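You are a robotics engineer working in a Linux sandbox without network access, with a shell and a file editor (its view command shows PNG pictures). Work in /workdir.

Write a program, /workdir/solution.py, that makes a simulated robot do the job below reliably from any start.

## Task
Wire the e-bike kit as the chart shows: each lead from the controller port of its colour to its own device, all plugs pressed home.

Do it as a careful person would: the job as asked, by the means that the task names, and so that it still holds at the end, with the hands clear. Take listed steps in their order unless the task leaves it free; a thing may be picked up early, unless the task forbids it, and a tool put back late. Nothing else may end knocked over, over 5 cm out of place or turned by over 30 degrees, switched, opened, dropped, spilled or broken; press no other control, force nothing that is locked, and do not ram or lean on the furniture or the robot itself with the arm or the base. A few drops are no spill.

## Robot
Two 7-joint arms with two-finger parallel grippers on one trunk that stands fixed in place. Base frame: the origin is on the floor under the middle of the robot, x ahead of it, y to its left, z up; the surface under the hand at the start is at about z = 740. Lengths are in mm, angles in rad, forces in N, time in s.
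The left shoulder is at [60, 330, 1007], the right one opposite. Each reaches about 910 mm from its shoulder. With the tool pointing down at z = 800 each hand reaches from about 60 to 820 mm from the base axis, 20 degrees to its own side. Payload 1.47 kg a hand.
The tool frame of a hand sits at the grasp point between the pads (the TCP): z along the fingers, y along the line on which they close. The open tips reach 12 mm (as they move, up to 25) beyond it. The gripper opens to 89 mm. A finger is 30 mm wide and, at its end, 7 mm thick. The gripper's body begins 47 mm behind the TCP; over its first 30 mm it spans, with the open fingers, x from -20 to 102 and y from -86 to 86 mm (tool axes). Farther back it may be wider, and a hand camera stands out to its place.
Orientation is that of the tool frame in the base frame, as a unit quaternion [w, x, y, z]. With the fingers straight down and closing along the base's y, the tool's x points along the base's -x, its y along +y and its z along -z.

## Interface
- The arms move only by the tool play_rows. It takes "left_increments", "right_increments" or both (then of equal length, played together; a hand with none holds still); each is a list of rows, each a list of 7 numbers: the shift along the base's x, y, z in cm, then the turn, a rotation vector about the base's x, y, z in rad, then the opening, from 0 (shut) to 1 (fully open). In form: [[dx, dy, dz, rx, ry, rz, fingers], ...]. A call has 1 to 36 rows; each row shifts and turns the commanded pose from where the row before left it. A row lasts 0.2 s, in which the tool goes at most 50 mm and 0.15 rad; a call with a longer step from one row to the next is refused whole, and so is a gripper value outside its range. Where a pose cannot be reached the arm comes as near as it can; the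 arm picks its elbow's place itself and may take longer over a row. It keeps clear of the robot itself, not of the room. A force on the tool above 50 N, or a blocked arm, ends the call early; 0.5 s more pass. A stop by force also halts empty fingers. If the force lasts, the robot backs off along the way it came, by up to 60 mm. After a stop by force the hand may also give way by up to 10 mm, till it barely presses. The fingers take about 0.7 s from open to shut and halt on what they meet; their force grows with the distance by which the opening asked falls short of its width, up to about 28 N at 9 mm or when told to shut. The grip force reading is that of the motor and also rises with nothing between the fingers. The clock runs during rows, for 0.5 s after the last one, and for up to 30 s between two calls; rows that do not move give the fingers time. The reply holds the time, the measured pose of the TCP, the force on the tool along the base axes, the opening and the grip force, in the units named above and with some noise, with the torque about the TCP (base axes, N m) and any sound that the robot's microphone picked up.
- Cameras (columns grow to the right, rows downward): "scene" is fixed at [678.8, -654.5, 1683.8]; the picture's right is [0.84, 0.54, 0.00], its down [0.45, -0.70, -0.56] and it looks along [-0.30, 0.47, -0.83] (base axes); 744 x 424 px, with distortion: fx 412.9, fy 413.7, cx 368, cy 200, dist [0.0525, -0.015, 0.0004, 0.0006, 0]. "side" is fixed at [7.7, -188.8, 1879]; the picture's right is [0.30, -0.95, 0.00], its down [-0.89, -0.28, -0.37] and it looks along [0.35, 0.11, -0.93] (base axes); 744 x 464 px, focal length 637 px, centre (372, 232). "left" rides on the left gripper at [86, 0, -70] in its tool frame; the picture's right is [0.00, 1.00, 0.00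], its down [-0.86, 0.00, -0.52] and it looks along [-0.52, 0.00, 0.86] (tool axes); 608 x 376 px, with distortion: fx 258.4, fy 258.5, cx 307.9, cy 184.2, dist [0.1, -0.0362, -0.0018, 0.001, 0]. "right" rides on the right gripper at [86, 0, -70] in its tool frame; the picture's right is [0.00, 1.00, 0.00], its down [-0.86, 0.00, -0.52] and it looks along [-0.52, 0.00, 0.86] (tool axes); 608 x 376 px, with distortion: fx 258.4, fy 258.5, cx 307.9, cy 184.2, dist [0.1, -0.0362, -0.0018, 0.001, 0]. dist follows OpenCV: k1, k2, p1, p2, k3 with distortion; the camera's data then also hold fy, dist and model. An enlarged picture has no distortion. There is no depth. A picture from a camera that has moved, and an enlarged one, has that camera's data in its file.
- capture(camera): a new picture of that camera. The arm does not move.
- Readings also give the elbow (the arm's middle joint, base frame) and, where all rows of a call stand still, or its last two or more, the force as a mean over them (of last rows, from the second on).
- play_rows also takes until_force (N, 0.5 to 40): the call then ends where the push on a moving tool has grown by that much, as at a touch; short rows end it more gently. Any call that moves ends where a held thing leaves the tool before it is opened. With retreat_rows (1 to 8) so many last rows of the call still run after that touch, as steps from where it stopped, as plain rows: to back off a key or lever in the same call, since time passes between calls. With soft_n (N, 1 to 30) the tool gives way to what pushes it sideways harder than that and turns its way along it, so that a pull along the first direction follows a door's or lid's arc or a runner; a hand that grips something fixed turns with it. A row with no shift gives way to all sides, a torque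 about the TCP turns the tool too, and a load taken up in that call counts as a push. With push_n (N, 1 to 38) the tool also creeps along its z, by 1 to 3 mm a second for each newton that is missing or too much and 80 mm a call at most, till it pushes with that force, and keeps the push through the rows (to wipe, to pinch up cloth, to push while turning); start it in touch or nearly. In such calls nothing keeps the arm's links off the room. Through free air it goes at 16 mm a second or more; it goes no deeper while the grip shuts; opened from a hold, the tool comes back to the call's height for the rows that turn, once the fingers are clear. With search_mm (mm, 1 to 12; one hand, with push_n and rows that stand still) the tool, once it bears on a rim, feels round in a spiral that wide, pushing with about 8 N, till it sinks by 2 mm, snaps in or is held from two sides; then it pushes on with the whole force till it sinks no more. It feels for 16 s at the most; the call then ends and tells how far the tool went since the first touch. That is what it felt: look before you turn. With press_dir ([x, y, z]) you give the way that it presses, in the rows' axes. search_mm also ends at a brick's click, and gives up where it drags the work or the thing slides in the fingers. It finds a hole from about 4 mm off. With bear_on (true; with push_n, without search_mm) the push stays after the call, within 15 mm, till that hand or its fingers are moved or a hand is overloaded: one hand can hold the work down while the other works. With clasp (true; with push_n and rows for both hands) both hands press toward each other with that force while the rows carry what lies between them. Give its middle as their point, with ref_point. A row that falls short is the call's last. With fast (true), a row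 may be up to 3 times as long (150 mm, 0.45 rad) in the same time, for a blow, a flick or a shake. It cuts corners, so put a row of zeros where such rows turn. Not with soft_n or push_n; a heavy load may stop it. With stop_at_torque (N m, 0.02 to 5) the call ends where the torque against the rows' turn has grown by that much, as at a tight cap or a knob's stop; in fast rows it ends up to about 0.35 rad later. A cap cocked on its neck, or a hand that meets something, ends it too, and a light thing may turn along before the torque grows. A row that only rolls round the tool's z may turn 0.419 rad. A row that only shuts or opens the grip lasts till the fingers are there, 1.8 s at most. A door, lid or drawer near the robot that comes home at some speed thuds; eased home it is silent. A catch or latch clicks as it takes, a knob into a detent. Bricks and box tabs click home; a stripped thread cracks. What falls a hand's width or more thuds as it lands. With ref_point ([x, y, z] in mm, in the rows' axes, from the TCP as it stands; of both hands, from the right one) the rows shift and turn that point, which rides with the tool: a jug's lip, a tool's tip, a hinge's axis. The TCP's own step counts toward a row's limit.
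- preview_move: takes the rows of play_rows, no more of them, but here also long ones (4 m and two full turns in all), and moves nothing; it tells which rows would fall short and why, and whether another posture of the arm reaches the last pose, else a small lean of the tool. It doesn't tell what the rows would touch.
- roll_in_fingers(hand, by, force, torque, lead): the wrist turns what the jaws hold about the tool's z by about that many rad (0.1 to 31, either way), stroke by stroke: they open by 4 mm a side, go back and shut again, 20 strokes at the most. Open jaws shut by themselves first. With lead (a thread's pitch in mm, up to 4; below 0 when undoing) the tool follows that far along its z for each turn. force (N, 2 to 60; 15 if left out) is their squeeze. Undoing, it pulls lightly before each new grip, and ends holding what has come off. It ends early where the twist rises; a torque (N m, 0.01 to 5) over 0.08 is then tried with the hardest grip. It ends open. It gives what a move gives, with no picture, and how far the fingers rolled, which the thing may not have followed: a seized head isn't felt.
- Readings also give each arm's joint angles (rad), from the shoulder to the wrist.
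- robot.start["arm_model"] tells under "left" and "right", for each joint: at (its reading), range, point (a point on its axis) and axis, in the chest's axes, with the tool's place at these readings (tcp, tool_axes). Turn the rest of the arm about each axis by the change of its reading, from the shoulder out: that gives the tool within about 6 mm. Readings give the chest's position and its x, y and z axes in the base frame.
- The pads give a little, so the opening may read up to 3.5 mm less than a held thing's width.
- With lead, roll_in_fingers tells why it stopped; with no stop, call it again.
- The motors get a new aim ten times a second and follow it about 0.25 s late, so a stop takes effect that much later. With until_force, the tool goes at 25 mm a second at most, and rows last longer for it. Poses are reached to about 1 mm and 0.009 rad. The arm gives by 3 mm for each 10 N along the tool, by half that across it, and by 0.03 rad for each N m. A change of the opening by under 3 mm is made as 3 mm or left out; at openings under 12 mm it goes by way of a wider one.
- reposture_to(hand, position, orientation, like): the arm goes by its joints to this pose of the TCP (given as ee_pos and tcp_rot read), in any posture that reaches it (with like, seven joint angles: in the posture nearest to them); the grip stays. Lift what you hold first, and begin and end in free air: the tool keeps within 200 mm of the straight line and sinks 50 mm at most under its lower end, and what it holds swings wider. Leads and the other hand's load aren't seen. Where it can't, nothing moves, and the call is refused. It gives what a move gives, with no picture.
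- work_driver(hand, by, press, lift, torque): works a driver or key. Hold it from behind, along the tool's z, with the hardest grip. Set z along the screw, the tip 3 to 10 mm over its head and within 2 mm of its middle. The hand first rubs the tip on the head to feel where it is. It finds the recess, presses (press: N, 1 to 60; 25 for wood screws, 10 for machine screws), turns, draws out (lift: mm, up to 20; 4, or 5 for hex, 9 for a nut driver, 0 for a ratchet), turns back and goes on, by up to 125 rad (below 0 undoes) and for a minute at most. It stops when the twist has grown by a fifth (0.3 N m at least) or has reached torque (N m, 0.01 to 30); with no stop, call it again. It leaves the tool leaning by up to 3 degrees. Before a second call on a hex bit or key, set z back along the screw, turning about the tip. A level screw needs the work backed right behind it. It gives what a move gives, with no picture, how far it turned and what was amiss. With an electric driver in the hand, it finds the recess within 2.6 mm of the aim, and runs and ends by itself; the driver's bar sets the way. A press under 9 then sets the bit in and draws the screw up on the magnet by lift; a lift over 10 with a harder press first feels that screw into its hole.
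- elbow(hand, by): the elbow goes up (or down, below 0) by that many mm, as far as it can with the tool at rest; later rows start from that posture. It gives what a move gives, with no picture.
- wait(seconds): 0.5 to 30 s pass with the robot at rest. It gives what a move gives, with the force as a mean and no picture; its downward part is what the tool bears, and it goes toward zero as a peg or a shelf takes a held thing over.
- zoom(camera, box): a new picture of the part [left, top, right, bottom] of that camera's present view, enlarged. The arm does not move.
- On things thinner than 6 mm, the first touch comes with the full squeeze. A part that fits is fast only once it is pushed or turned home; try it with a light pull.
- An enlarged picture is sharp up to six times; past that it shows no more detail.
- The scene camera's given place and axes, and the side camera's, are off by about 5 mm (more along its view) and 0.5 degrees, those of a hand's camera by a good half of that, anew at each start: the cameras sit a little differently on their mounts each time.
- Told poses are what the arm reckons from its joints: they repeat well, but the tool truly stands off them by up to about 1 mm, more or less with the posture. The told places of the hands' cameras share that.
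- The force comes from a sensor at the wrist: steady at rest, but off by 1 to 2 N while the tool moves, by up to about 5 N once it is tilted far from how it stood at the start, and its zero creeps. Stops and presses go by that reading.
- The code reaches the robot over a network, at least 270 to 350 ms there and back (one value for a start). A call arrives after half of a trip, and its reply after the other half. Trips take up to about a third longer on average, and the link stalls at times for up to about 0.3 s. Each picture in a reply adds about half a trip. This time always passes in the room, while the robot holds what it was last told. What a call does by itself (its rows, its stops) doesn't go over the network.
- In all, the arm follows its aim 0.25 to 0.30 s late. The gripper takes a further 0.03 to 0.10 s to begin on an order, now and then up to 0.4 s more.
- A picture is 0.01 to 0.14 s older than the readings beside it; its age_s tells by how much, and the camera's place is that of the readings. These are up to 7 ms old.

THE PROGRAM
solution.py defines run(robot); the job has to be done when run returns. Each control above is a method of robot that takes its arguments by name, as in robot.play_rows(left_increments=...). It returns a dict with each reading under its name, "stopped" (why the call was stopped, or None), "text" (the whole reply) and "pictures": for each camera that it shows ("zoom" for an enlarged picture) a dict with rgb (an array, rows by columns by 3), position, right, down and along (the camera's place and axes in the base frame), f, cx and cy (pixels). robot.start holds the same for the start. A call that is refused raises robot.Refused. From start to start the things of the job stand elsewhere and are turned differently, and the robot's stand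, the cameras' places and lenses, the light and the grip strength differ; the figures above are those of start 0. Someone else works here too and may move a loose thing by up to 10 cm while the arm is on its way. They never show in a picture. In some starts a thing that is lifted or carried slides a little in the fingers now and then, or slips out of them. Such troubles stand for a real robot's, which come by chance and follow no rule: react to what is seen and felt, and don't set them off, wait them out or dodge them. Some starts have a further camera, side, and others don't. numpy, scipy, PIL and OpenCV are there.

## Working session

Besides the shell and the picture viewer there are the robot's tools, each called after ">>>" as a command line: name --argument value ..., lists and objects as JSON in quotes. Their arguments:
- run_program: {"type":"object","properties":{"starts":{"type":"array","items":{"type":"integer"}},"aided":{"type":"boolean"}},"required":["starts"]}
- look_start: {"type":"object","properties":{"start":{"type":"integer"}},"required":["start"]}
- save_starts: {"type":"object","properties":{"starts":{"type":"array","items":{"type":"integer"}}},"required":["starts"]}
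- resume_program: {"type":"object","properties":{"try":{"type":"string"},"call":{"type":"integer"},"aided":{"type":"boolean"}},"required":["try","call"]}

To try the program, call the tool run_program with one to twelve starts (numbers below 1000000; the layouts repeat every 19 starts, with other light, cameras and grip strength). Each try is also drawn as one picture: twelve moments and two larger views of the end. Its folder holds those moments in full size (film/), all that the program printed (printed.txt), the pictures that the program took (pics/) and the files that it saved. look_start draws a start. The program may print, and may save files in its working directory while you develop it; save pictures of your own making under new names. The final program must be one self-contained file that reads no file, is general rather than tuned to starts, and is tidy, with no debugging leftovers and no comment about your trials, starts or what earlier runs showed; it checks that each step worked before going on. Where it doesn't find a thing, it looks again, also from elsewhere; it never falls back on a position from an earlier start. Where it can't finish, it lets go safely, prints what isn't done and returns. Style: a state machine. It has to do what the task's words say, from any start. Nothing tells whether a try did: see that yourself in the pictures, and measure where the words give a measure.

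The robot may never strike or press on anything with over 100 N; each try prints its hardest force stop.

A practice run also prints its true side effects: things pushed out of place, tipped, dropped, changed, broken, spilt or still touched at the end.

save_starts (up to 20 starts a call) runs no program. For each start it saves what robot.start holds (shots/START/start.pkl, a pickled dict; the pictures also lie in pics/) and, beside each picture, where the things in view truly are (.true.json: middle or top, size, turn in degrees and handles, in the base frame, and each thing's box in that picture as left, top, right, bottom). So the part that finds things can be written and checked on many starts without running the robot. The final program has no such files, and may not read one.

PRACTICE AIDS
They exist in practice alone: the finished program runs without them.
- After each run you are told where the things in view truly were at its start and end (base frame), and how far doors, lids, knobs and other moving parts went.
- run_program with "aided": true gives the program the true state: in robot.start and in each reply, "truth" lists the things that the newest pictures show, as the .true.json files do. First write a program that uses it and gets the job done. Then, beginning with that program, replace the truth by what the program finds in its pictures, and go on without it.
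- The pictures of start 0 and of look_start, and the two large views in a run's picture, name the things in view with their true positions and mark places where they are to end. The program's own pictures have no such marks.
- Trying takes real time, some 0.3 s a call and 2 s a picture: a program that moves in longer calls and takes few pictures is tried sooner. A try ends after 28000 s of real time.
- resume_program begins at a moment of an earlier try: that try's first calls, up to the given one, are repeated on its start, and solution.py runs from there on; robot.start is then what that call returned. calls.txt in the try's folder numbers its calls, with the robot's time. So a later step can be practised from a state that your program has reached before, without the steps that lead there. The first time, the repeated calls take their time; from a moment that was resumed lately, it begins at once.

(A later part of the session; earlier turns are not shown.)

```bash
cd /workdir; cat dev/p3_board.py dev/p4_leads.py
```

```text
# ---------------------------------------------------------------- seeing the board
def colour_shares(rgb, ground):
    """For each lead colour, how much of each pixel it fills, given how the bare table looks there."""
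    ratio = rgb / np.maximum(ground, 8.0)
    balanced = ratio * TABLE_RGB
    total = balanced.sum(-1, keepdims=True)
    tint = (balanced - total * TABLE_RGB / TABLE_RGB.sum()) / (total + 25.0)
    tints = LEAD_RGB / LEAD_RGB.sum(1, keepdims=True) - TABLE_RGB / TABLE_RGB.sum()
    lengths = np.linalg.norm(tints, axis=1)
    along = tint @ (tints / lengths[:, None]).T
    white = COLOURS.index("white")
    along[..., white] = -1.0
    best = along.max(-1, keepdims=True)
    shares = np.where(along == best, np.clip(along / lengths / 0.75, 0.0, 1.0), 0.0)
    pale = np.clip((ratio[..., 2] - 1.1) / 0.5, 0.0, 1.0) * np.clip((ratio.min(-1) - 0.85) / 0.15, 0.0, 1.0)
    shares[..., white] = pale
    return shares.astype(np.float32)


@dataclass(frozen=True)
class Board:
    """The kit's frame: u to the left along the row of ports, d out from their faces, h up from the table."""
    x: float
    y: float
    yaw: float

    def point(self, u, d, h):
        u, d, h = (np.asarray(v, float)[..., None] for v in (u, d, h))
        return [self.x, self.y, TABLE_Z] + u * heading(self.yaw + np.pi / 2) - d * heading(self.yaw) + h * UP

    def local(self, points):
        offset = np.asarray(points) - [self.x, self.y, TABLE_Z]
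        return offset @ heading(self.yaw + np.pi / 2), -offset @ heading(self.yaw), offset[..., 2]

    def flat(self, points):
        """Places as complex numbers: towards the ports' faces, and to the left."""
        u, d, _ = self.local(points)
        return 1j * u - d

    def port(self, name):
        return self.point(PORTS[name], 0.0, PORT_HEIGHT)

    def seat(self, name):
        """The middle of a plug that is home in this port."""
        return self.point(PORTS[name], PLUG_FACE, PORT_HEIGHT)


def find_controller(view):
    """Roughly where the board is, from the row of coloured ports; None if the picture does not show it."""
    cell = 2.0
    xs, ys = np.arange(300.0, 850.0, cell), np.arange(-800.0, 800.0, cell)
    points = np.stack(np.broadcast_arrays(xs[:, None], ys, TABLE_Z + PORT_HEIGHT), -1)
    rgb, seen = sample(view.rgb, view.project(points)), view.shows(points)
    warm = seen & (rgb[..., 0] > 1.15 * rgb[..., 2]) & (rgb[..., 2] > 40.0)
    if warm.sum() < 1000:
        return None
    shares = cv2.blur(colour_shares(rgb, np.median(rgb[warm], axis=0)), (7, 3))
    best, found = 0.3, None
    for yaw in np.radians(np.arange(-20.0, 20.1, 2.0)):
        fits = [ndimage.shift(shares[..., i], -PORTS[colour] * heading(yaw + np.pi / 2)[:2] / cell, order=0)
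                for i, colour in enumerate(COLOURS) if colour != "white"]
        score = (np.min(fits, 0) + np.mean(fits, 0)) / 2 * (np.min(fits, 0) > 0.15)
        i, j = np.unravel_index(np.argmax(cv2.blur(score, (3, 3))), score.shape)
        if score[i, j] > best:
            best, found = score[i, j], Board(xs[i], ys[j], yaw)
    return found


def find_port(view, board, name, reach):
    """The pixel of a port's middle, sought within reach of where the board puts it; None if it is not clear."""
    cell, half = 0.5, 15.0
    span = np.arange(-half - reach, half + reach + cell, cell)
    points = board.point(PORTS[name] + span[None, :], 0.0, PORT_HEIGHT + span[:, None])
    if not view.shows(points).all() or view.behind_fingers(board.port(name), WIDE_OPEN):
        return None
    patch = sample(view.rgb, view.project(points))
    radius = np.hypot(*np.meshgrid(*[np.arange(-half, half + cell, cell)] * 2))
    if name in COLOURS:
        ring, around, outer = LEAD_RGB[COLOURS.index(name)], 0.75 * np.float32([235, 232, 225]), 12.5
    else:
        ring, around, outer = np.full(3, 170.0), np.full(3, 45.0), 10.0
    template = np.select([radius[..., None] < 3.2, radius[..., None] < outer], [np.full(3, 30.0), ring], around)
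    template = cv2.GaussianBlur(template.astype(np.float32), (0, 0), 1.5)
    match = cv2.matchTemplate(patch, template, cv2.TM_CCOEFF_NORMED)
    row, column = np.unravel_index(np.argmax(match), match.shape)
    if match[row, column] < 0.65 or min(row, column) == 0 or max(row, column) == len(match) - 1:
        return None
    offset = [(at + (line[0] - line[2]) / (2 * (line[0] - 2 * line[1] + line[2]))) * cell - reach
              for at, line in ((column, match[row, column - 1:column + 2]), (row, match[row - 1:row + 2, column]))]
    return view.project(board.point(PORTS[name] + offset[0], 0.0, PORT_HEIGHT + offset[1]))


def fit_board(views, board):
    """The board that best explains the ports in these views; None if they show too few of them."""
    for reach in (16.0, 5.0):
        sightings = [(view, name, find_port(view, board, name, reach)) for view in views for name in PORTS]
        sightings = [s for s in sightings if s[2] is not None]
        if len({name for _, name, _ in sightings}) < 5:
            return None

        def misfit(trial):
            return np.concatenate([view.project(Board(*trial).port(name)) - pixel for view, name, pixel in sightings])

        board = Board(*optimize.least_squares(misfit, [board.x, board.y, board.yaw], loss="soft_l1",
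                                              x_scale=[1.0, 1.0, 0.003]).x)
    return board


# ---------------------------------------------------------------- seeing the leads
CLEAR_LIKENESS = 0.72
CABLE_STEP = 6.0


@dataclass
class Plug:
    colour: str
    place: np.ndarray
    yaw: float
    likeness: float
    covered: bool = False


def plug_outline(along, across, slant, softness):
    """How much of the lead's colour a plug puts at these places of a level plane through its axis, and where that
    tells nothing because of the pin.  slant is how far the line of sight moves, along and across, per mm of height."""
    height = np.linspace(-PLUG_RADIUS, PLUG_RADIUS, 11)[:, None]
    a, off_axis = along - slant[0] * height, np.hypot(across - slant[1] * height, height)
    depth = np.minimum(np.interp(a, *PLUG_PROFILE) - off_axis, PLUG_FACE - a).max(0)
    pin = np.minimum(PIN_RADIUS + 1.0 - off_axis, PIN_LENGTH / 2 + 1.5 - np.abs(a - PLUG_FACE - PIN_LENGTH / 2)).max(0)
    return np.clip(0.5 + depth / softness, 0.0, 1.0), pin > 0.0


class TableMap:
    """Part of the table as one picture shows it, laid out in the board's frame and split into the leads' colours."""

    def __init__(self, view, board, opening, u_range, d_range, cell=1.0, height=PLUG_RADIUS):
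        self.view, self.board, self.cell, self.height = view, board, cell, height
        self.us, self.ds = np.arange(*u_range, cell), np.arange(*d_range, cell)
        self.points = board.point(self.us[None, :], self.ds[:, None], height)
        self.seen = view.shows(self.points) & ~view.behind_fingers(self.points, opening)
        kit_hides = KIT_END + 0.45 * np.maximum(KIT_END - np.sign(self.us) * board.local(view.place)[0], 0.0)
        self.seen &= (self.ds[:, None] < TABLE_DEPTH) & ((self.ds[:, None] >= -5.0) | (np.abs(self.us) > kit_hides))
        self.rgb = sample(view.rgb, view.project(self.points))
        self.shares = colour_shares(self.rgb, self.bare_table()) * self.seen[..., None]
        on_plate = (self.ds[:, None] < PLATE_OUT + 4.0) & (np.abs(self.us) < PLATE_END + 12.0)
        orange = self.shares[..., COLOURS.index("orange")]
        orange[on_plate] = np.clip((orange[on_plate] - 0.7) / 0.3, 0.0, 1.0)
        self.shares[(self.ds[:, None] < 3.0) & (np.abs(self.us) < 150.0) & (height < PORT_HEIGHT)] = 0.0

    def bare_table(self):
        """The table's colour at each place, with its shadows and without the leads."""
        table = self.seen & (self.ds[:, None] > PLATE_OUT + 4.0)
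        if not table.any():
            return TABLE_RGB
        usual = np.median(self.rgb[table], axis=0)
        ratio = self.rgb / np.maximum(usual, 8.0)
        table &= (np.ptp(ratio, axis=-1) < 0.25 * ratio.mean(-1)) & (ratio.mean(-1) > 0.3)
        if not table.any():
            return usual
        stride = max(1, round(2.0 / self.cell))
        nearest = ndimage.distance_transform_edt(~table[::stride, ::stride], return_distances=False,
                                                 return_indices=True)
        filled = self.rgb[::stride, ::stride][tuple(nearest)].astype(np.uint8)
        return cv2.resize(cv2.medianBlur(filled, 25), self.rgb.shape[1::-1]).astype(np.float32)

    def pixels(self, points):
        u, d, _ = self.board.local(points)
        return np.stack([u - self.us[0], d - self.ds[0]], -1) / self.cell

    def sees(self, points):
        return sample(self.seen.view(np.uint8), self.pixels(points)) > 0

    def behind(self, point):
        """Where something above the map's level shows in the map."""
        ray = point - self.view.place
        return self.view.place + ray * (TABLE_Z + self.height - self.view.place[2]) / ray[2]

    def own(self, colour, points):
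        return sample(self.shares, self.pixels(points))[..., COLOURS.index(colour)]

    def others(self, colour, points):
        shares = sample(self.shares, self.pixels(points))
        return np.delete(shares, COLOURS.index(colour), axis=-1).max(-1)

    def fit_plug(self, colour, place, yaw):
        """The plug that best fits the picture near a guess."""
        near = self.seen & (np.linalg.norm(self.points - place, axis=-1) < 36.0)
        offsets, shares = self.points[near] - place, self.shares[near]
        close = np.abs(offsets @ heading(yaw + np.pi / 2)) < 17.0
        offsets, shares = offsets[close], shares[close]
        if len(offsets) < 100:
            return Plug(colour, place, yaw, 0.0)
        own = np.clip((shares[:, COLOURS.index(colour)] - 0.15) / 0.7, 0.0, 1.0)
        foreign = np.delete(shares, COLOURS.index(colour), axis=1) > 0.5
        sight = self.view.place - place
        softness = 1.0 + 1.5 * np.linalg.norm(sight) / self.view.focal[0]

        def compare(trial):
            axes = np.array([heading(trial[2]), heading(trial[2] + np.pi / 2)])
            along, across = axes @ (offsets - [trial[0], trial[1], 0.0]).T
            model, pin = plug_outline(along, across, axes @ sight / sight[2], softness)
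            weight = np.where(pin, 0.3, 1.0) * np.clip((30.0 + along) / 6.0, 0.4, 1.0)
            return model, np.where(foreign.any(1), 0.4, weight) * (own - model), along

        trial = optimize.least_squares(lambda t: compare(t + 50.0)[1], np.array([0.0, 0.0, yaw]) - 50.0,
                                       diff_step=[4e-3, 4e-3, 4e-4], x_scale=[1.0, 1.0, 0.08], max_nfev=12).x + 50.0
        model, misfit, along = compare(trial)
        area = model.sum() * self.cell ** 2
        likeness = (1.0 - np.sum(misfit ** 2) / max(model.sum(), 1.0)) * min(1.0, area / 380.0)
        on_top, beside = foreign[(model > 0.9) & (along > -PLUG_TAIL)].sum(0), foreign[model < 0.1].sum(0)
        covered = np.minimum(on_top, beside).max() * self.cell ** 2 > 12.0
        return Plug(colour, place + [trial[0], trial[1], 0.0], float(wrap(trial[2])), likeness, covered)

    def axis_at(self, colour, place):
        """The heading, either way, along which the lead runs here."""
        yaws = np.linspace(0.0, np.pi, 18, endpoint=False)
        bar = np.stack(np.meshgrid(np.arange(-16.0, 16.1, 2.0), [-3.0, 0.0, 3.0]), -1).reshape(-1, 2)
        filled = [self.own(colour, place + bar @ [heading(a), heading(a + np.pi / 2)]).sum() for a in yaws]
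        return yaws[np.argmax(filled)]

    def plugs(self, colour):
        """Everything here that clearly looks like a plug of this colour."""
        own = self.shares[..., COLOURS.index(colour)]
        thick = cv2.GaussianBlur(own, (0, 0), 4.5 / self.cell)
        thick[cv2.blur(own, (round(40.0 / self.cell),) * 2) > 0.6] = 0.0
        found = []
        for _ in range(6):
            at = np.unravel_index(np.argmax(thick), thick.shape)
            if thick[at] < 0.5:
                break
            place = self.points[at]
            thick[np.linalg.norm(self.points - place, axis=-1) < 24.0] = 0.0
            axis = self.axis_at(colour, place)
            found.append(max((self.fit_plug(colour, place - 2.0 * heading(a), a) for a in (axis, axis + np.pi)),
                             key=lambda plug: plug.likeness))
        return [plug for plug in found if plug.likeness > CLEAR_LIKENESS]

    def loose_ends(self, colour):
        """Places where a cable of this colour stops in plain view, each taken for a plug that cannot be made out."""
        untraced = cv2.GaussianBlur(self.shares[..., COLOURS.index(colour)], (0, 0), 2.0 / self.cell)
        found = []
        for _ in range(4):
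            at = np.unravel_index(np.argmax(untraced), untraced.shape)
            if untraced[at] < 0.3:
                break
            seed, axis = self.points[at], self.axis_at(colour, self.points[at])
            halves = [[(seed, course + np.pi)] + list(filter(None, follow_cable(self, colour, seed, course, 420.0)))
                      for course in (axis, axis + np.pi)]
            for place, _ in halves[0] + halves[1]:
                cv2.circle(untraced, tuple(int(v) for v in self.pixels(place)), round(14.0 / self.cell), 0.0, -1)
            for place, back in (half[-1] for half in halves if len(halves[0] + halves[1]) > 12):
                if self.sees(place - 25.0 * heading(back)):
                    guess = place + 10.0 * heading(back)
                    likeness = self.fit_plug(colour, guess, back + np.pi).likeness
                    found.append(Plug(colour, guess, float(wrap(back + np.pi)), likeness, covered=True))
        return found


def follow_cable(sight, colour, place, course, length):
    """Steps along a cable from a place and a first course: (place, heading back), or None where it is hidden."""
    bends = np.radians(np.arange(-37.5, 38.0, 7.5))
    ahead = np.array([4.0, 7.0, 10.0, 13.0, 16.0])
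    trail, courses, lost = [], [course] * 3, 0
    while len(trail) * CABLE_STEP < length and lost <= 3:
        rays = place + ahead[None, :, None] * np.array([heading(course + b) for b in bends])[:, None]
        fit = np.maximum(sight.own(colour, rays), 0.3 * sight.others(colour, rays)).mean(1) - 0.2 * bends ** 2
        course += bends[np.argmax(fit)]
        if abs(course - courses[-3]) > 1.65:
            return trail[:-1]
        courses.append(course)
        place = place + CABLE_STEP * heading(course)
        section = place + np.arange(-4.0, 4.1)[:, None] * heading(course + np.pi / 2)
        weight = sight.own(colour, section) ** 2
        lost = 0 if weight.max() > 0.08 else lost + 1
        if not lost:
            place = weight @ section / weight.sum()
        trail.append(None if lost else (place, course + np.pi))
    return trail


class Overview:
    """The whole working area, from maps that each answer for the part nearest to their camera."""

    def __init__(self, maps):
        self.maps = maps

    def read(self, values, points):
        best, result = np.inf, 0.0
        for part in self.maps:
            distance = np.where(part.sees(points), np.linalg.norm(points - part.view.place, axis=-1), np.inf)
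            result, best = np.where(distance < best, values(part), result), np.minimum(distance, best)
        return result

    def own(self, colour, points):
        return self.read(lambda part: part.own(colour, points), points)

    def others(self, colour, points):
        return self.read(lambda part: part.others(colour, points), points)

    def course(self, plug):
        """Points 1 mm apart along the half of the lead that begins with this plug."""
        tail = plug.place - PLUG_TAIL * heading(plug.yaw)
        trail = filter(None, follow_cable(self, plug.colour, tail, plug.yaw + np.pi, CABLE_LENGTH / 2))
        places = [plug.place + PLUG_FACE * heading(plug.yaw), tail] + [place for place, _ in trail]
        return np.concatenate([np.linspace(a, b, round(np.linalg.norm(b - a))) for a, b in zip(places, places[1:])])

    def layering(self, loose):
        """For pairs of leads, from 0 to 1, how plainly the first lies under the second where they cross."""
        courses = {colour: np.concatenate([self.course(plug) for plug in plugs])
                   for colour, plugs in loose.items() if plugs}
        under = {}
        for lower, upper in permutations(courses, 2):
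            crossing = courses[lower][np.linalg.norm(courses[lower][:, None] - courses[upper], axis=-1).min(1) < 2.0]
            if len(crossing):
                hidden = np.mean(self.own(upper, crossing) - self.own(lower, crossing))
                under[lower, upper] = np.clip(3.0 * hidden, 0.0, 1.0)
        return under

    def loose_plugs(self, colour, seated):
        """The plugs of a lead that lie on the table, given the places of those that sit in their ports."""
        found = []
        for search, apart in ((TableMap.plugs, 15.0), (TableMap.loose_ends, 45.0)):
            if len(found) + len(seated) == 2:
                break
            rated = [(plug.likeness - np.linalg.norm(plug.place - part.view.place) / 3000.0, plug)
                     for part in self.maps for plug in search(part, colour)
                     if all(np.linalg.norm(plug.place - part.behind(place)) > apart for place in seated)]
            for _, plug in sorted(rated, key=lambda pair: -pair[0]):
                if len(found) + len(seated) < 2 and all(np.linalg.norm(plug.place - p.place) > apart for p in found):
                    found.append(plug)
        return found
```

```bash
cd /workdir; cat dev/p5_plan.py
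```

```text
# ---------------------------------------------------------------- planning
FLOAT = 0.7  # the gap kept between the fingertips and the table
GRIP_BEHIND = 6.0  # the pads' middle behind a plug's, so that its face stands clear of them
PITCH = {"battery": -0.16, "headlamp": -0.08}  # the hand leans back from these tall devices
USUAL_HOLD = np.array([GRIP_BEHIND, 0.0, TIP_BEYOND_TCP + FLOAT - PLUG_RADIUS])
CARRY_HEIGHT = 62.0
MOST_SETBACKS = 18
LEAD_SPAN = 363.0  # from plug to plug when a lead is dragged
PULL_BEHIND = 60.0  # a held plug drags its lead as if by this point behind it
STIFF_LENGTH = 60.0  # a plug that is so near to the fingers moves and turns with them
LANES = (100.0, 140.0, 180.0, 220.0)  # how far out from the ports a plug may be carried
SHIFT_COST = 3.0
LINE_UP = PLUG_FACE + PIN_LENGTH + 8.0  # a plug's middle out from its port's face before the push


@lru_cache(maxsize=None)
def hand_outline(opening):
    """Points on the outside of a hand, in its tool frame."""
    points = []
    for up in np.arange(0.0, 141.0, 4.0):
        deep = np.interp(up, [0, 4, 45, 50, 64, 72, 100], [11, 16, 16, 10, 10, 25, 32])
        wide = opening / 2 + np.interp(up, [0, 11, 12, 37, 45, 68, 80, 90], [7, 7, 14, 14, 16, 52, 52, 44])
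        points += [(x, y, up) for x in (-deep, 0.0, deep) for y in (-wide, 0.0, wide)]
    points += product((-56.0, -44.0), (-28.0, 0.0, 28.0), (103.0, 115.0, 140.0))
    points += product((70.0, 92.0, 114.0), (-25.0, 0.0, 25.0), (93.0, 105.0, 120.0))
    points += product((40.0, 55.0), (-12.0, 12.0), (112.0, 125.0))
    return np.array(points) * [1, 1, -1] + TIP_BEYOND_TCP * UP


def lowest_point(pose, opening):
    """The height over the table of the hand's lowest point."""
    return pose.place[2] + (hand_outline(opening) @ pose.axes()[2]).min() - TABLE_Z


def patch(place, yaw, along, across):
    """Points 2 mm apart over a rectangle on the table, given by its ranges along and across a heading."""
    grid = np.stack(np.meshgrid(np.arange(*along, 2.0), np.arange(*across, 2.0)), -1).reshape(-1, 2)
    return place + grid @ [heading(yaw), heading(yaw + np.pi / 2)]


@dataclass(frozen=True)
class Grasp:
    """A way to take a lead: by its plug, or by its cable so far from the plug."""
    hand: str
    plug: Plug
    on_cable: float
    spot: np.ndarray
    yaw: float
    opening: float
    roll: float = 0.0
    pitch: float = 0.0
    port: str = None  # where the plug goes; None if it is only to be laid elsewhere
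    lane: float = 85.0
    after: tuple = ()  # the leads that are to be wired before this one
    out_of: str = None  # the port that the plug sits in now

    def pose(self):
        """The hand just off the table, with the spot between its pads."""
        lean = self.roll * heading(self.yaw) + self.pitch * heading(self.yaw + np.pi / 2)
        pose = Pose(self.spot, self.yaw, lean)
        corner = 10.0 * np.sign(self.pitch) if self.on_cable else 0.0
        bite = np.array([corner, 0.0, TIP_BEYOND_TCP - (self.spot[2] - TABLE_Z) + FLOAT])
        pose = pose.shifted(-pose.axes() @ bite)
        down = pose.axes()[:, 2]
        return pose.shifted(down * (FLOAT - lowest_point(pose, self.opening)) / down[2])

    def for_plug(self, plug):
        """The same grasp by the plug, where that is now seen."""
        yaw = plug.yaw if np.cos(self.yaw - plug.yaw) > 0.0 else plug.yaw + np.pi
        return replace(self, plug=plug, spot=plug.place - GRIP_BEHIND * heading(plug.yaw), yaw=yaw)


def buried(colours, u, d):
    """From 0 to 1, how far places on the table lie within the loop that one of these leads forms when wired."""
    worst = 0.0
    for colour in colours:
        ends = np.array([PORTS[colour], PORTS[CHART[colour]]])
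        half = np.ptp(ends) / 2
        bulge = np.sqrt(2 * (CABLE_LENGTH / np.pi) ** 2 - half ** 2) + PLUG_FACE + PLUG_TAIL + 8.0
        aside, out = abs(u - ends.mean()) / half, np.maximum(d, 1.0) / bulge
        size = (aside ** 2.5 + out ** 2.5) ** 0.4
        outside = (size - 1.0) * size ** 1.5 / np.hypot(aside ** 1.5 / half, out ** 1.5 / bulge)
        worst = np.maximum(worst, np.minimum(1.0, (40.0 - outside) / 20.0))
    return worst


@dataclass(frozen=True)
class End:
    """One end of a lead in many forecasts at once: flat places and yaws in the board's frame, and the cost of
    whatever hinders taking it as long as it stays where it is."""
    place: np.ndarray
    yaw: np.ndarray
    snag: np.ndarray = 0.0


class Forecast:
    """Roughly what moves of one lead cost, together with all that is left to do on it after them."""
    CELL = 4.0
    US, DS = np.arange(-720.0, 720.0, CELL), np.arange(-100.0, 360.0, CELL)

    def __init__(self, planner, colour, earlier):
        self.board, self.ports = planner.board, planner.open_ports(colour)
        self.seated = {colour, CHART[colour]}.difference(self.ports)
        self.shoulders = {hand: self.board.flat(planner.arms.shoulder[hand]) for hand in HANDS}
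        self.port_effort = {(hand, port): planner.port_effort(hand, port) for hand in HANDS for port in self.ports}
        u, d = np.meshgrid(self.US, self.DS)
        others = np.float32(planner.overview.others(colour, self.board.point(u, d, PLUG_RADIUS)) > 0.4)
        self.crowd = cv2.GaussianBlur(others, (0, 0), 10.0 / self.CELL)
        off_kit = np.hypot(np.maximum(abs(u) - KIT_END, 0.0), np.maximum(d, 0.0))
        site = np.maximum((90.0 - off_kit) / 10.0, 0.0) + np.maximum(np.maximum(d - 240.0, abs(u) - 620.0) / 12.0, 0.0)
        site += 6.0 * buried(earlier, u, d) + 6.0 * cv2.GaussianBlur(others, (0, 0), 16.0 / self.CELL)
        for weight, place in [(4.0, plug.place) for plug in planner.other_plugs(colour)] + planner.failures:
            site += weight * np.exp(-abs(1j * u - d - self.board.flat(place)) ** 2 / 30.0 ** 2)
        self.site = np.float32(site)

    def end(self, plug, snag=0.0):
        return End(np.atleast_1d(self.board.flat(plug.place)), np.atleast_1d(plug.yaw - self.board.yaw), snag)

    def at(self, costs, places):
        cells = [(-places.real - self.DS[0]) / self.CELL, (places.imag - self.US[0]) / self.CELL]
        return ndimage.map_coordinates(costs, cells, order=0, mode="nearest")

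    def hand_yaw(self, hand, place, yaw):
        middle = np.angle(place - self.shoulders[hand])
        return middle + wrap(yaw - middle)

    def strain(self, hand, place, hand_yaw):
        offset = place - self.shoulders[hand]
        return arm_strain(abs(offset), 130.0, hand_yaw - np.angle(offset))

    def taking(self, hand, end):
        strain = self.strain(hand, end.place, self.hand_yaw(hand, end.place, end.yaw))
        return 0.5 * strain + 12.0 * np.maximum(strain - 0.75, 0.0) + self.at(self.site, end.place) + end.snag

    def drag(self, corners, end, leash):
        """An end that trails on a leash behind a point going by these corners: where it is left, how far the leash
        swings round, and the cost of its running into other leads and of the cable being pushed together."""
        place, span = end.place, corners[0] - end.place
        nearest = roomy = np.minimum(abs(span), 0.8 * leash)
        swing = swept = 0.0
        for (a, b), share in product(zip(corners, corners[1:]), np.linspace(0.0, 1.0, 15)[1:]):
            last, span = span, a + share * (b - a) - place + 1e-6
            slide = np.maximum(abs(span) - leash, 0.0)
            place, swing = place + slide * span / abs(span), swing + np.angle(span * np.conj(last))
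            swept, nearest = swept + slide * self.at(self.crowd, place), np.minimum(nearest, abs(span))
        moved = np.minimum(abs(place - end.place) / 60.0, 1.0)
        trailed = End(place, end.yaw + moved * wrap(np.angle(-span) - end.yaw), end.snag * (1.0 - moved))
        return trailed, swing, np.minimum(0.15 * swept, 3.0) + (roomy - nearest) / 20.0

    def kink(self, hand, end, seated, port):
        """The cost of a lead's second plug turning the wrong way round on its way to its port."""
        outward = np.angle(end.place - 1j * PORTS[seated]) % (2 * np.pi)
        unwound = outward + wrap(end.yaw - outward) - 2 * np.pi * (PORTS[port] < PORTS[seated])
        return 7.0 * (abs(unwound - self.hand_yaw(hand, end.place, end.yaw)) > 1.0)

    def second(self, end, seated, port):
        """The cost of wiring a lead's second plug, which may be shifted first."""
        costs = [(self.taking(hand, end) + self.port_effort[hand, port], self.kink(hand, end, seated, port))
                 for hand in HANDS]
        return np.min([np.minimum(cost, 4.0 + 0.5 * cost) + kink for cost, kink in costs], axis=0)

    def carrying(self, end, other, port):
        """By hand and lane, the cost of bringing a held end to a port and of wiring the other end after it."""
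        if other is None:
            return {(hand, Grasp.lane): self.port_effort[hand, port] + self.kink(hand, end, *self.seated, port)
                    for hand in HANDS}
        costs, pull = {}, end.place - PULL_BEHIND * np.exp(1j * end.yaw)
        for lane in LANES:
            corners = [pull] + [1j * PORTS[port] - out - PULL_BEHIND for out in (lane, LINE_UP)]
            trailed, swing, cost = self.drag(corners, other, LEAD_SPAN - PULL_BEHIND)
            cost = cost + abs(lane - 140.0) / 200.0 + self.second(trailed, port, *set(self.ports) - {port})
            for hand in HANDS:
                bend = wrap(end.yaw - np.angle(pull - other.place)) - self.hand_yaw(hand, end.place, end.yaw) - swing
                costs[hand, lane] = cost + self.port_effort[hand, port] + 5.0 * np.maximum(abs(bend) - 2.0, 0.0)
        return costs

    def wiring(self, one, other):
        """The cost of all that is left to do on a lead with these loose ends; other is None if that one is seated."""
        if other is None:
            return self.second(one, *self.seated, *self.ports)
        costs = []
        for end, trailing in ((one, other), (other, one)):
            taking = {hand: self.taking(hand, end) for hand in HANDS}
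            for port in self.ports:
                costs += [taking[hand] + cost for (hand, _), cost in self.carrying(end, trailing, port).items()]
        return np.min(np.broadcast_arrays(*costs), axis=0)

    def layings(self, grasp, end, other):
        """The grasp moved to the places where it had best lay the lead down, each with its cost."""
        spot, leash, stiff = self.board.flat(grasp.spot), LEAD_SPAN - grasp.on_cable, grasp.on_cable < STIFF_LENGTH
        choices = np.arange(-240.0, 241.0, 30.0), np.arange(90.0, 266.0, 25.0), (0.0, 0.5, -0.5) if stiff else 0.0
        aside, out, bend = (grid.ravel() for grid in np.meshgrid(*choices))
        goal = 1j * (spot.imag + aside) - out
        far = other or End(1j * PORTS[min(self.seated)] - PLUG_FACE - PULL_BEHIND, 0.0)
        trailed, swing, cost = self.drag([spot, goal], far, leash if other else leash - PULL_BEHIND)
        if other is None:
            cost = np.where(abs(trailed.place - far.place) > 1.0, np.inf, 0.3 * cost)
        if stiff:
            turned = swing + bend - wrap(end.yaw - np.angle(spot - far.place))
            laid = End(goal + (end.place - spot) * np.exp(1j * turned), end.yaw + turned)
        else:
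            turned = bend
            laid, _, dragging = self.drag([spot, goal], end, abs(end.place - spot))
            cost = cost + dragging
        cable = goal + np.linspace(0.0, 1.0, 30)[:, None] * (trailed.place - goal)
        cost = cost + abs(goal - spot) / 200.0 + 0.3 * abs(turned) + abs(bend)
        cost += 10.0 * self.at(self.crowd, cable).mean(0)
        cost += 0.4 * self.at(self.site, laid.place) + 4.0 * (abs(laid.place - end.place) + 80.0 * abs(turned) < 45.0)
        strain = self.strain(grasp.hand, goal, self.hand_yaw(grasp.hand, spot, grasp.yaw - self.board.yaw) + turned)
        cost += np.where(strain < 0.9, 0.5 * strain, np.inf) + self.wiring(laid, other and trailed)
        spots = self.board.point(goal.imag, out, grasp.spot[2] - TABLE_Z)
        return [(cost[i], replace(grasp, spot=spots[i], yaw=grasp.yaw + turned[i]))
                for i in np.argsort(cost)[:8] if cost[i] < np.inf]


class Planner:
    """Chooses what to take next, how to take it and where to bring it."""

    def __init__(self, arms, boards):
        self.arms, self.boards, self.board = arms, boards, boards["right"]
        self.seated = set()
        self.loose = {}
        self.overview = None
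        self.layering = {}
        self.failures = []
        self.caught = {}  # for a lead that was held back when carried, where its plug was let go
        self.setbacks = dict.fromkeys(COLOURS, 0)

    def open_ports(self, colour):
        return [port for port in (colour, CHART[colour]) if port not in self.seated]

    def take_stock(self, overview):
        """Finds the loose plugs and which lead lies on which; tells whether every plug is accounted for."""
        self.overview, self.loose = overview, {}
        for colour in filter(self.open_ports, COLOURS):
            seated = [self.board.seat(port) for port in {colour, CHART[colour]} & self.seated]
            self.loose[colour] = overview.loose_plugs(colour, seated)
            for plug in self.loose[colour] if colour in self.caught else []:
                plug.covered |= np.linalg.norm((plug.place - self.caught[colour])[:2]) < 70.0
        self.layering = overview.layering(self.loose)
        return all(len(plugs) == len(self.open_ports(colour)) for colour, plugs in self.loose.items())

    def overlaid(self, colour):
        """From 0 to 1, how plainly another loose lead lies on this one."""
        return max((plainly for (lower, _), plainly in self.layering.items() if lower == colour), default=0.0)

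    def other_plugs(self, colour):
        return [plug for plugs in self.loose.values() for plug in plugs if plug.colour != colour]

    def partner(self, plug):
        """The lead's other plug, guessed if it is not seen; None once that is seated."""
        if len(self.open_ports(plug.colour)) < 2:
            return None
        if len(self.loose[plug.colour]) < 2:
            return Plug(plug.colour, plug.place - LEAD_SPAN * heading(plug.yaw), plug.yaw + np.pi, 0.0, covered=True)
        return max(self.loose[plug.colour], key=lambda other: np.linalg.norm(other.place - plug.place))

    def forecast(self, colour, after=()):
        return Forecast(self, colour, [lead for lead in COLOURS if lead in after or not self.open_ports(lead)])

    def ends(self, forecast, plug):
        """This plug and the lead's other one as the forecast takes them; None for one that is seated."""
        def snag(loose):
            return 0.0 if any(self.ways_to_port(loose, port) for port in forecast.ports) else 4.0

        return [loose and forecast.end(loose, snag(loose)) for loose in (plug, self.partner(plug))]

    def clearance(self, pose, opening):
        """How far the hand stays off the kit and its seated plugs."""
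        blocks = BLOCKS + [(PORTS[port] - PLUG_RADIUS, PORTS[port] + PLUG_RADIUS, 40.0, PORT_HEIGHT + PLUG_RADIUS)
                           for port in self.seated]
        right, left, out, top = np.array(blocks).T[..., None]
        u, d, h = self.board.local(pose.place + hand_outline(opening) @ pose.axes().T)
        return np.maximum(np.maximum(right - u, u - left), np.maximum(d - out, h - top)).min()

    def effort(self, grasp):
        """What a grasp costs for the arm and by the kit's nearness; infinite if it is not possible."""
        pose = grasp.pose()
        strain = max(self.arms.strain(grasp.hand, p) for p in (pose, pose.at_height(SAFE_Z)))
        if strain > 1.0:
            return np.inf
        clearance = self.clearance(pose, grasp.opening)
        if clearance < 3.0:
            return np.inf
        return 0.5 * strain + 2.0 / clearance + 3.0 * abs(grasp.roll) + abs(grasp.pitch) + 6.0 / grasp.opening

    def clutter(self, grasp):
        """What a grasp costs by the other leads under or between the fingers and by failures at the same spot."""
        wide = grasp.opening / 2 + 7.0

        def area(length, width):
            under = patch(grasp.spot, grasp.yaw, (-length, length + 0.1), (-width, width + 0.1))
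            return 4.0 * np.sum(self.overview.others(grasp.plug.colour, under) > 0.4)

        cost = area(18.0, wide + 2.0) / (40.0 if grasp.on_cable else 200.0)
        if grasp.on_cable and area(16.0, grasp.opening / 2) > 12.0:
            cost += 8.0
        for other in filter(None, self.other_plugs(grasp.plug.colour) + [self.partner(grasp.plug)]):
            body = other.place + np.linspace(-10.0, 12.0, 6)[:, None] * heading(other.yaw) - grasp.spot
            beyond = np.abs(body @ np.transpose([heading(grasp.yaw), heading(grasp.yaw + np.pi / 2)])) - [14.0, wide]
            gap = np.linalg.norm(np.maximum(beyond, 0.0), axis=1).min()
            cost += np.interp(gap, [3.0, 5.0, 9.0], [12.0, 2.0, 0.0])
        return cost + sum(weight for weight, spot in self.failures if np.linalg.norm((grasp.spot - spot)[:2]) < 15.0)

    def seat_pose(self, hand, port, held, out, aside=0.0, above=0.0):
        """The hand's pose with the plug that it holds at held (tool frame) in line with a port, so far out from it."""
        board = self.boards[hand]
        target = board.point(PORTS[port] + aside, out, PORT_HEIGHT + above)
        left = heading(board.yaw + np.pi / 2)
        outward = np.sign((board.port(port) - self.arms.shoulder[hand]) @ left)
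        for roll in np.arange(0.0, 0.31, 0.05):
            pose = Pose(target, board.yaw, outward * roll * heading(board.yaw) + PITCH.get(port, 0.0) * left)
            home = pose.shifted(board.port(port) - target - pose.axes() @ held)
            if self.arms.strain(hand, home) < 0.9:
                break
        return pose.shifted(-pose.axes() @ held)

    def port_effort(self, hand, port):
        pose = self.seat_pose(hand, port, USUAL_HOLD, PLUG_FACE)
        strain = self.arms.strain(hand, pose)
        return np.inf if strain > 1.0 else 0.5 * strain + 6.0 * abs(pose.lean @ heading(pose.yaw))

    def plug_grasps(self, plug, pitch, port=None, backwards=False):
        blank = Grasp("", plug, 0.0, plug.place, plug.yaw + np.pi * backwards, 0.0, pitch=pitch, port=port)
        shapes = [(26.0, 0.0), (21.0, 0.0), (21.0, 0.08), (21.0, -0.08), (20.0, 0.15), (20.0, -0.15)]
        return [replace(blank.for_plug(plug), hand=hand, opening=opening, roll=roll)
                for hand in HANDS for opening, roll in shapes if not plug.covered]

    def cable_grasps(self, plug):
        tail = plug.place - PLUG_TAIL * heading(plug.yaw)
        trail = follow_cable(self.overview, plug.colour, tail, plug.yaw + np.pi, 240.0)
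        grasps = []
        for i in range(2, len(trail) - 2):
            if None not in trail[i - 2:i + 3]:
                chord = trail[i - 2][0] - trail[i + 2][0]
                spot = np.append(trail[i][0][:2], TABLE_Z + CABLE_RADIUS)
                for hand, flip, skew, pitch in product(HANDS, (0.0, np.pi), (0.0, 0.35, -0.35), (0.0, 0.3, -0.3)):
                    grasp = Grasp(hand, plug, PLUG_TAIL + (i + 1) * CABLE_STEP, spot,
                                  np.arctan2(chord[1], chord[0]) + flip + skew, 20.0, pitch=pitch)
                    grasps.append((0.5 + 2.0 * abs(skew) + 2.0 * abs(pitch) + grasp.on_cable / 60.0, grasp))
        return grasps

    def ways_to_port(self, plug, port):
        """Grasps that can bring this plug straight into a port, with their costs."""
        hands = [hand for hand in HANDS if self.port_effort(hand, port) < np.inf]
        grasps = self.plug_grasps(plug, PITCH.get(port, 0.0), port)
        ways = [(self.effort(grasp), grasp) for grasp in grasps if grasp.hand in hands]
        ways = [(cost, self.clutter(grasp), grasp) for cost, grasp in ways if cost < np.inf]
        return [(cost + clutter, grasp) for cost, clutter, grasp in ways if clutter < 3.5]

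    def ways_to_wire(self, forecast, plug):
        ways, ends = [], self.ends(forecast, plug)
        for port in forecast.ports:
            onward = forecast.carrying(*ends, port)
            for own, grasp in self.ways_to_port(plug, port):
                cost, lane = min((cost[0], lane) for (hand, lane), cost in onward.items() if hand == grasp.hand)
                ways.append((own + cost, replace(grasp, lane=lane)))
        return ways

    def ways_to_shift(self, forecast, plug, after=()):
        """For each hand and each part of the lead, the best grasp that serves to lay it elsewhere, with its cost."""
        ways = [(0.3 * back + 2.0 * abs(pitch), grasp) for back, pitch in product((False, True), (0.0, 0.15, -0.15))
                for grasp in self.plug_grasps(plug, pitch, None, back)]
        best = {}
        for cost, grasp in sorted(ways + self.cable_grasps(plug), key=first):
            pin_ahead = not grasp.on_cable and np.cos(grasp.yaw - plug.yaw) > 0.0
            kind = grasp.hand, np.ceil(grasp.on_cable / STIFF_LENGTH), pin_ahead
            to_beat = best.get(kind, [np.inf])[0]
            for part in (self.effort, self.clutter):
                cost = cost + part(grasp) if cost < to_beat else np.inf
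            if cost < to_beat:
                best[kind] = cost, replace(grasp, after=after)
        ends = self.ends(forecast, plug)
        return [(SHIFT_COST + cost + rest, grasp) for cost, grasp in best.values()
                for rest, _ in forecast.layings(grasp, *ends)[:1]]

    def way_out_of(self, port, again):
        """The grasp by which a seated plug is drawn out, to be pushed in again or else laid down."""
        hand = min(HANDS, key=lambda h: self.port_effort(h, port))
        plug = Plug(LEAD_OF[port], self.board.seat(port), self.board.yaw, 1.0)
        return Grasp(hand, plug, 0.0, plug.place, plug.yaw, 22.0, pitch=PITCH.get(port, 0.0),
                     port=port if again else None, out_of=port)

    def ways_on(self, colour):
        """All ways to get on with a lead, the best first."""
        forecast, plugs, setbacks = self.forecast(colour), self.loose[colour], self.setbacks[colour]
        ways = sorted((way for plug in plugs for way in self.ways_to_wire(forecast, plug)), key=first)[:6]
        if not ways or ways[0][0] > SHIFT_COST + 2.0:
            ways += [(cost + setbacks + 3.0 * self.overlaid(colour), grasp)
                     for plug in plugs for cost, grasp in self.ways_to_shift(forecast, plug)]
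        will_clear = self.overlaid(colour) > 0.5 or any(np.linalg.norm(plug.place - other.place) < 35.0
                                                        for plug in plugs for other in self.other_plugs(colour))
        ways += [(max(17.0 - setbacks, 12.0) + 10.0 * will_clear, self.way_out_of(port, again=False))
                 for port in forecast.seated]
        return sorted(ways, key=first)

    def ways_to_clear(self, order):
        """Shifts that pay because the first lead of an order would bury a plug of a later one, the best first."""
        ways = []
        for rank, colour in enumerate(order):
            plugs, after = self.loose[colour], tuple(order[:rank])
            threatened = any(buried(order[:1], *self.board.local(plug.place)[:2]) > 0.5 for plug in plugs)
            if rank and threatened and self.setbacks[colour] < 3 and self.overlaid(colour) < 0.5:
                forecast = self.forecast(colour, after)
                staying = forecast.wiring(*self.ends(forecast, plugs[0]))[0]
                ways += [(cost - staying, grasp)
                         for plug in plugs for cost, grasp in self.ways_to_shift(forecast, plug, after)]
        return sorted((way for way in ways if way[0] < 0.0), key=first)

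    def orders(self):
        """For each lead the best order of work that begins with it, the best of them first.  An order is good when
        it takes leads from the top and buries few loose ones; a lead that is begun is finished before the next."""
        leads = list(self.loose)
        ranks = np.array(list(permutations(range(len(leads)))))
        cost = np.zeros(len(ranks))
        for (lower, upper), plainly in self.layering.items():
            cost += 4.0 * plainly * (ranks[:, leads.index(lower)] < ranks[:, leads.index(upper)])
        for i, colour in enumerate(leads):
            ends = [plug.place for plug in self.loose[colour]]
            between = np.linspace(ends[0], ends[-1], 7)[1:-1] if ends else []
            for weight, place in [(1.0, end) for end in ends] + [(0.2, place) for place in between]:
                under = [buried([lead], *self.board.local(place)[:2]) for lead in leads]
                cost += weight * ((ranks < ranks[:, [i]]) * under).max(1)
            begun, missing = len(self.open_ports(colour)) == 1, len(ends) < len(self.open_ports(colour))
            cost += (ranks[:, i] == 0) * (1.0 * missing - 6.0 * begun + 3.0 * (self.setbacks[colour] // 6))
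        best = {}
        for rank in ranks[np.argsort(cost)]:
            order = [leads[i] for i in np.argsort(rank)]
            best.setdefault(tuple(order[:1]), order)
        return [order for order in best.values() if order and self.setbacks[order[0]] < MOST_SETBACKS]

    def next_grasps(self):
        """Grasps worth trying, the best first; those that promise little come only after every lead's better ones."""
        poor = []
        for order in self.orders():
            ways = self.ways_on(order[0])
            good = [way for way in ways if way[0] < 18.0]
            poor += ways[len(good):]
            if good:
                yield from (grasp for _, grasp in self.ways_to_clear(order) + good)
        yield from (grasp for _, grasp in sorted(poor, key=first))

    def carry_way(self, grasp, pose, held):
        """From the table up, clear of the kit, along the front of it and down before the port."""
        high = CARRY_HEIGHT - PORT_HEIGHT
        way = [self.seat_pose(grasp.hand, grasp.port, held, out, above=above)
               for out, above in ((grasp.lane, high), (LINE_UP, high), (LINE_UP, 0.0))]
        return self.lift_way(pose, CARRY_HEIGHT - PLUG_RADIUS) + way

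    def lift_way(self, pose, height):
        """Straight up till the fingertips are so high, then out from the kit."""
        lifted = pose.at_height(TABLE_Z + TIP_BEYOND_TCP + height)
        return [lifted, lifted.shifted(-max(0.0, 95.0 - self.board.local(pose.place)[1]) * heading(self.board.yaw))]

    def laying_poses(self, grasp):
        """Hand poses at the table that would leave the lead fit to be wired, the best first."""
        forecast = self.forecast(grasp.plug.colour, grasp.after)
        layings = [laying for _, laying in forecast.layings(grasp, *self.ends(forecast, grasp.plug))]
        return [self.arms.fitted(grasp.hand, laying.pose()) for laying in layings if self.effort(laying) < np.inf]
```

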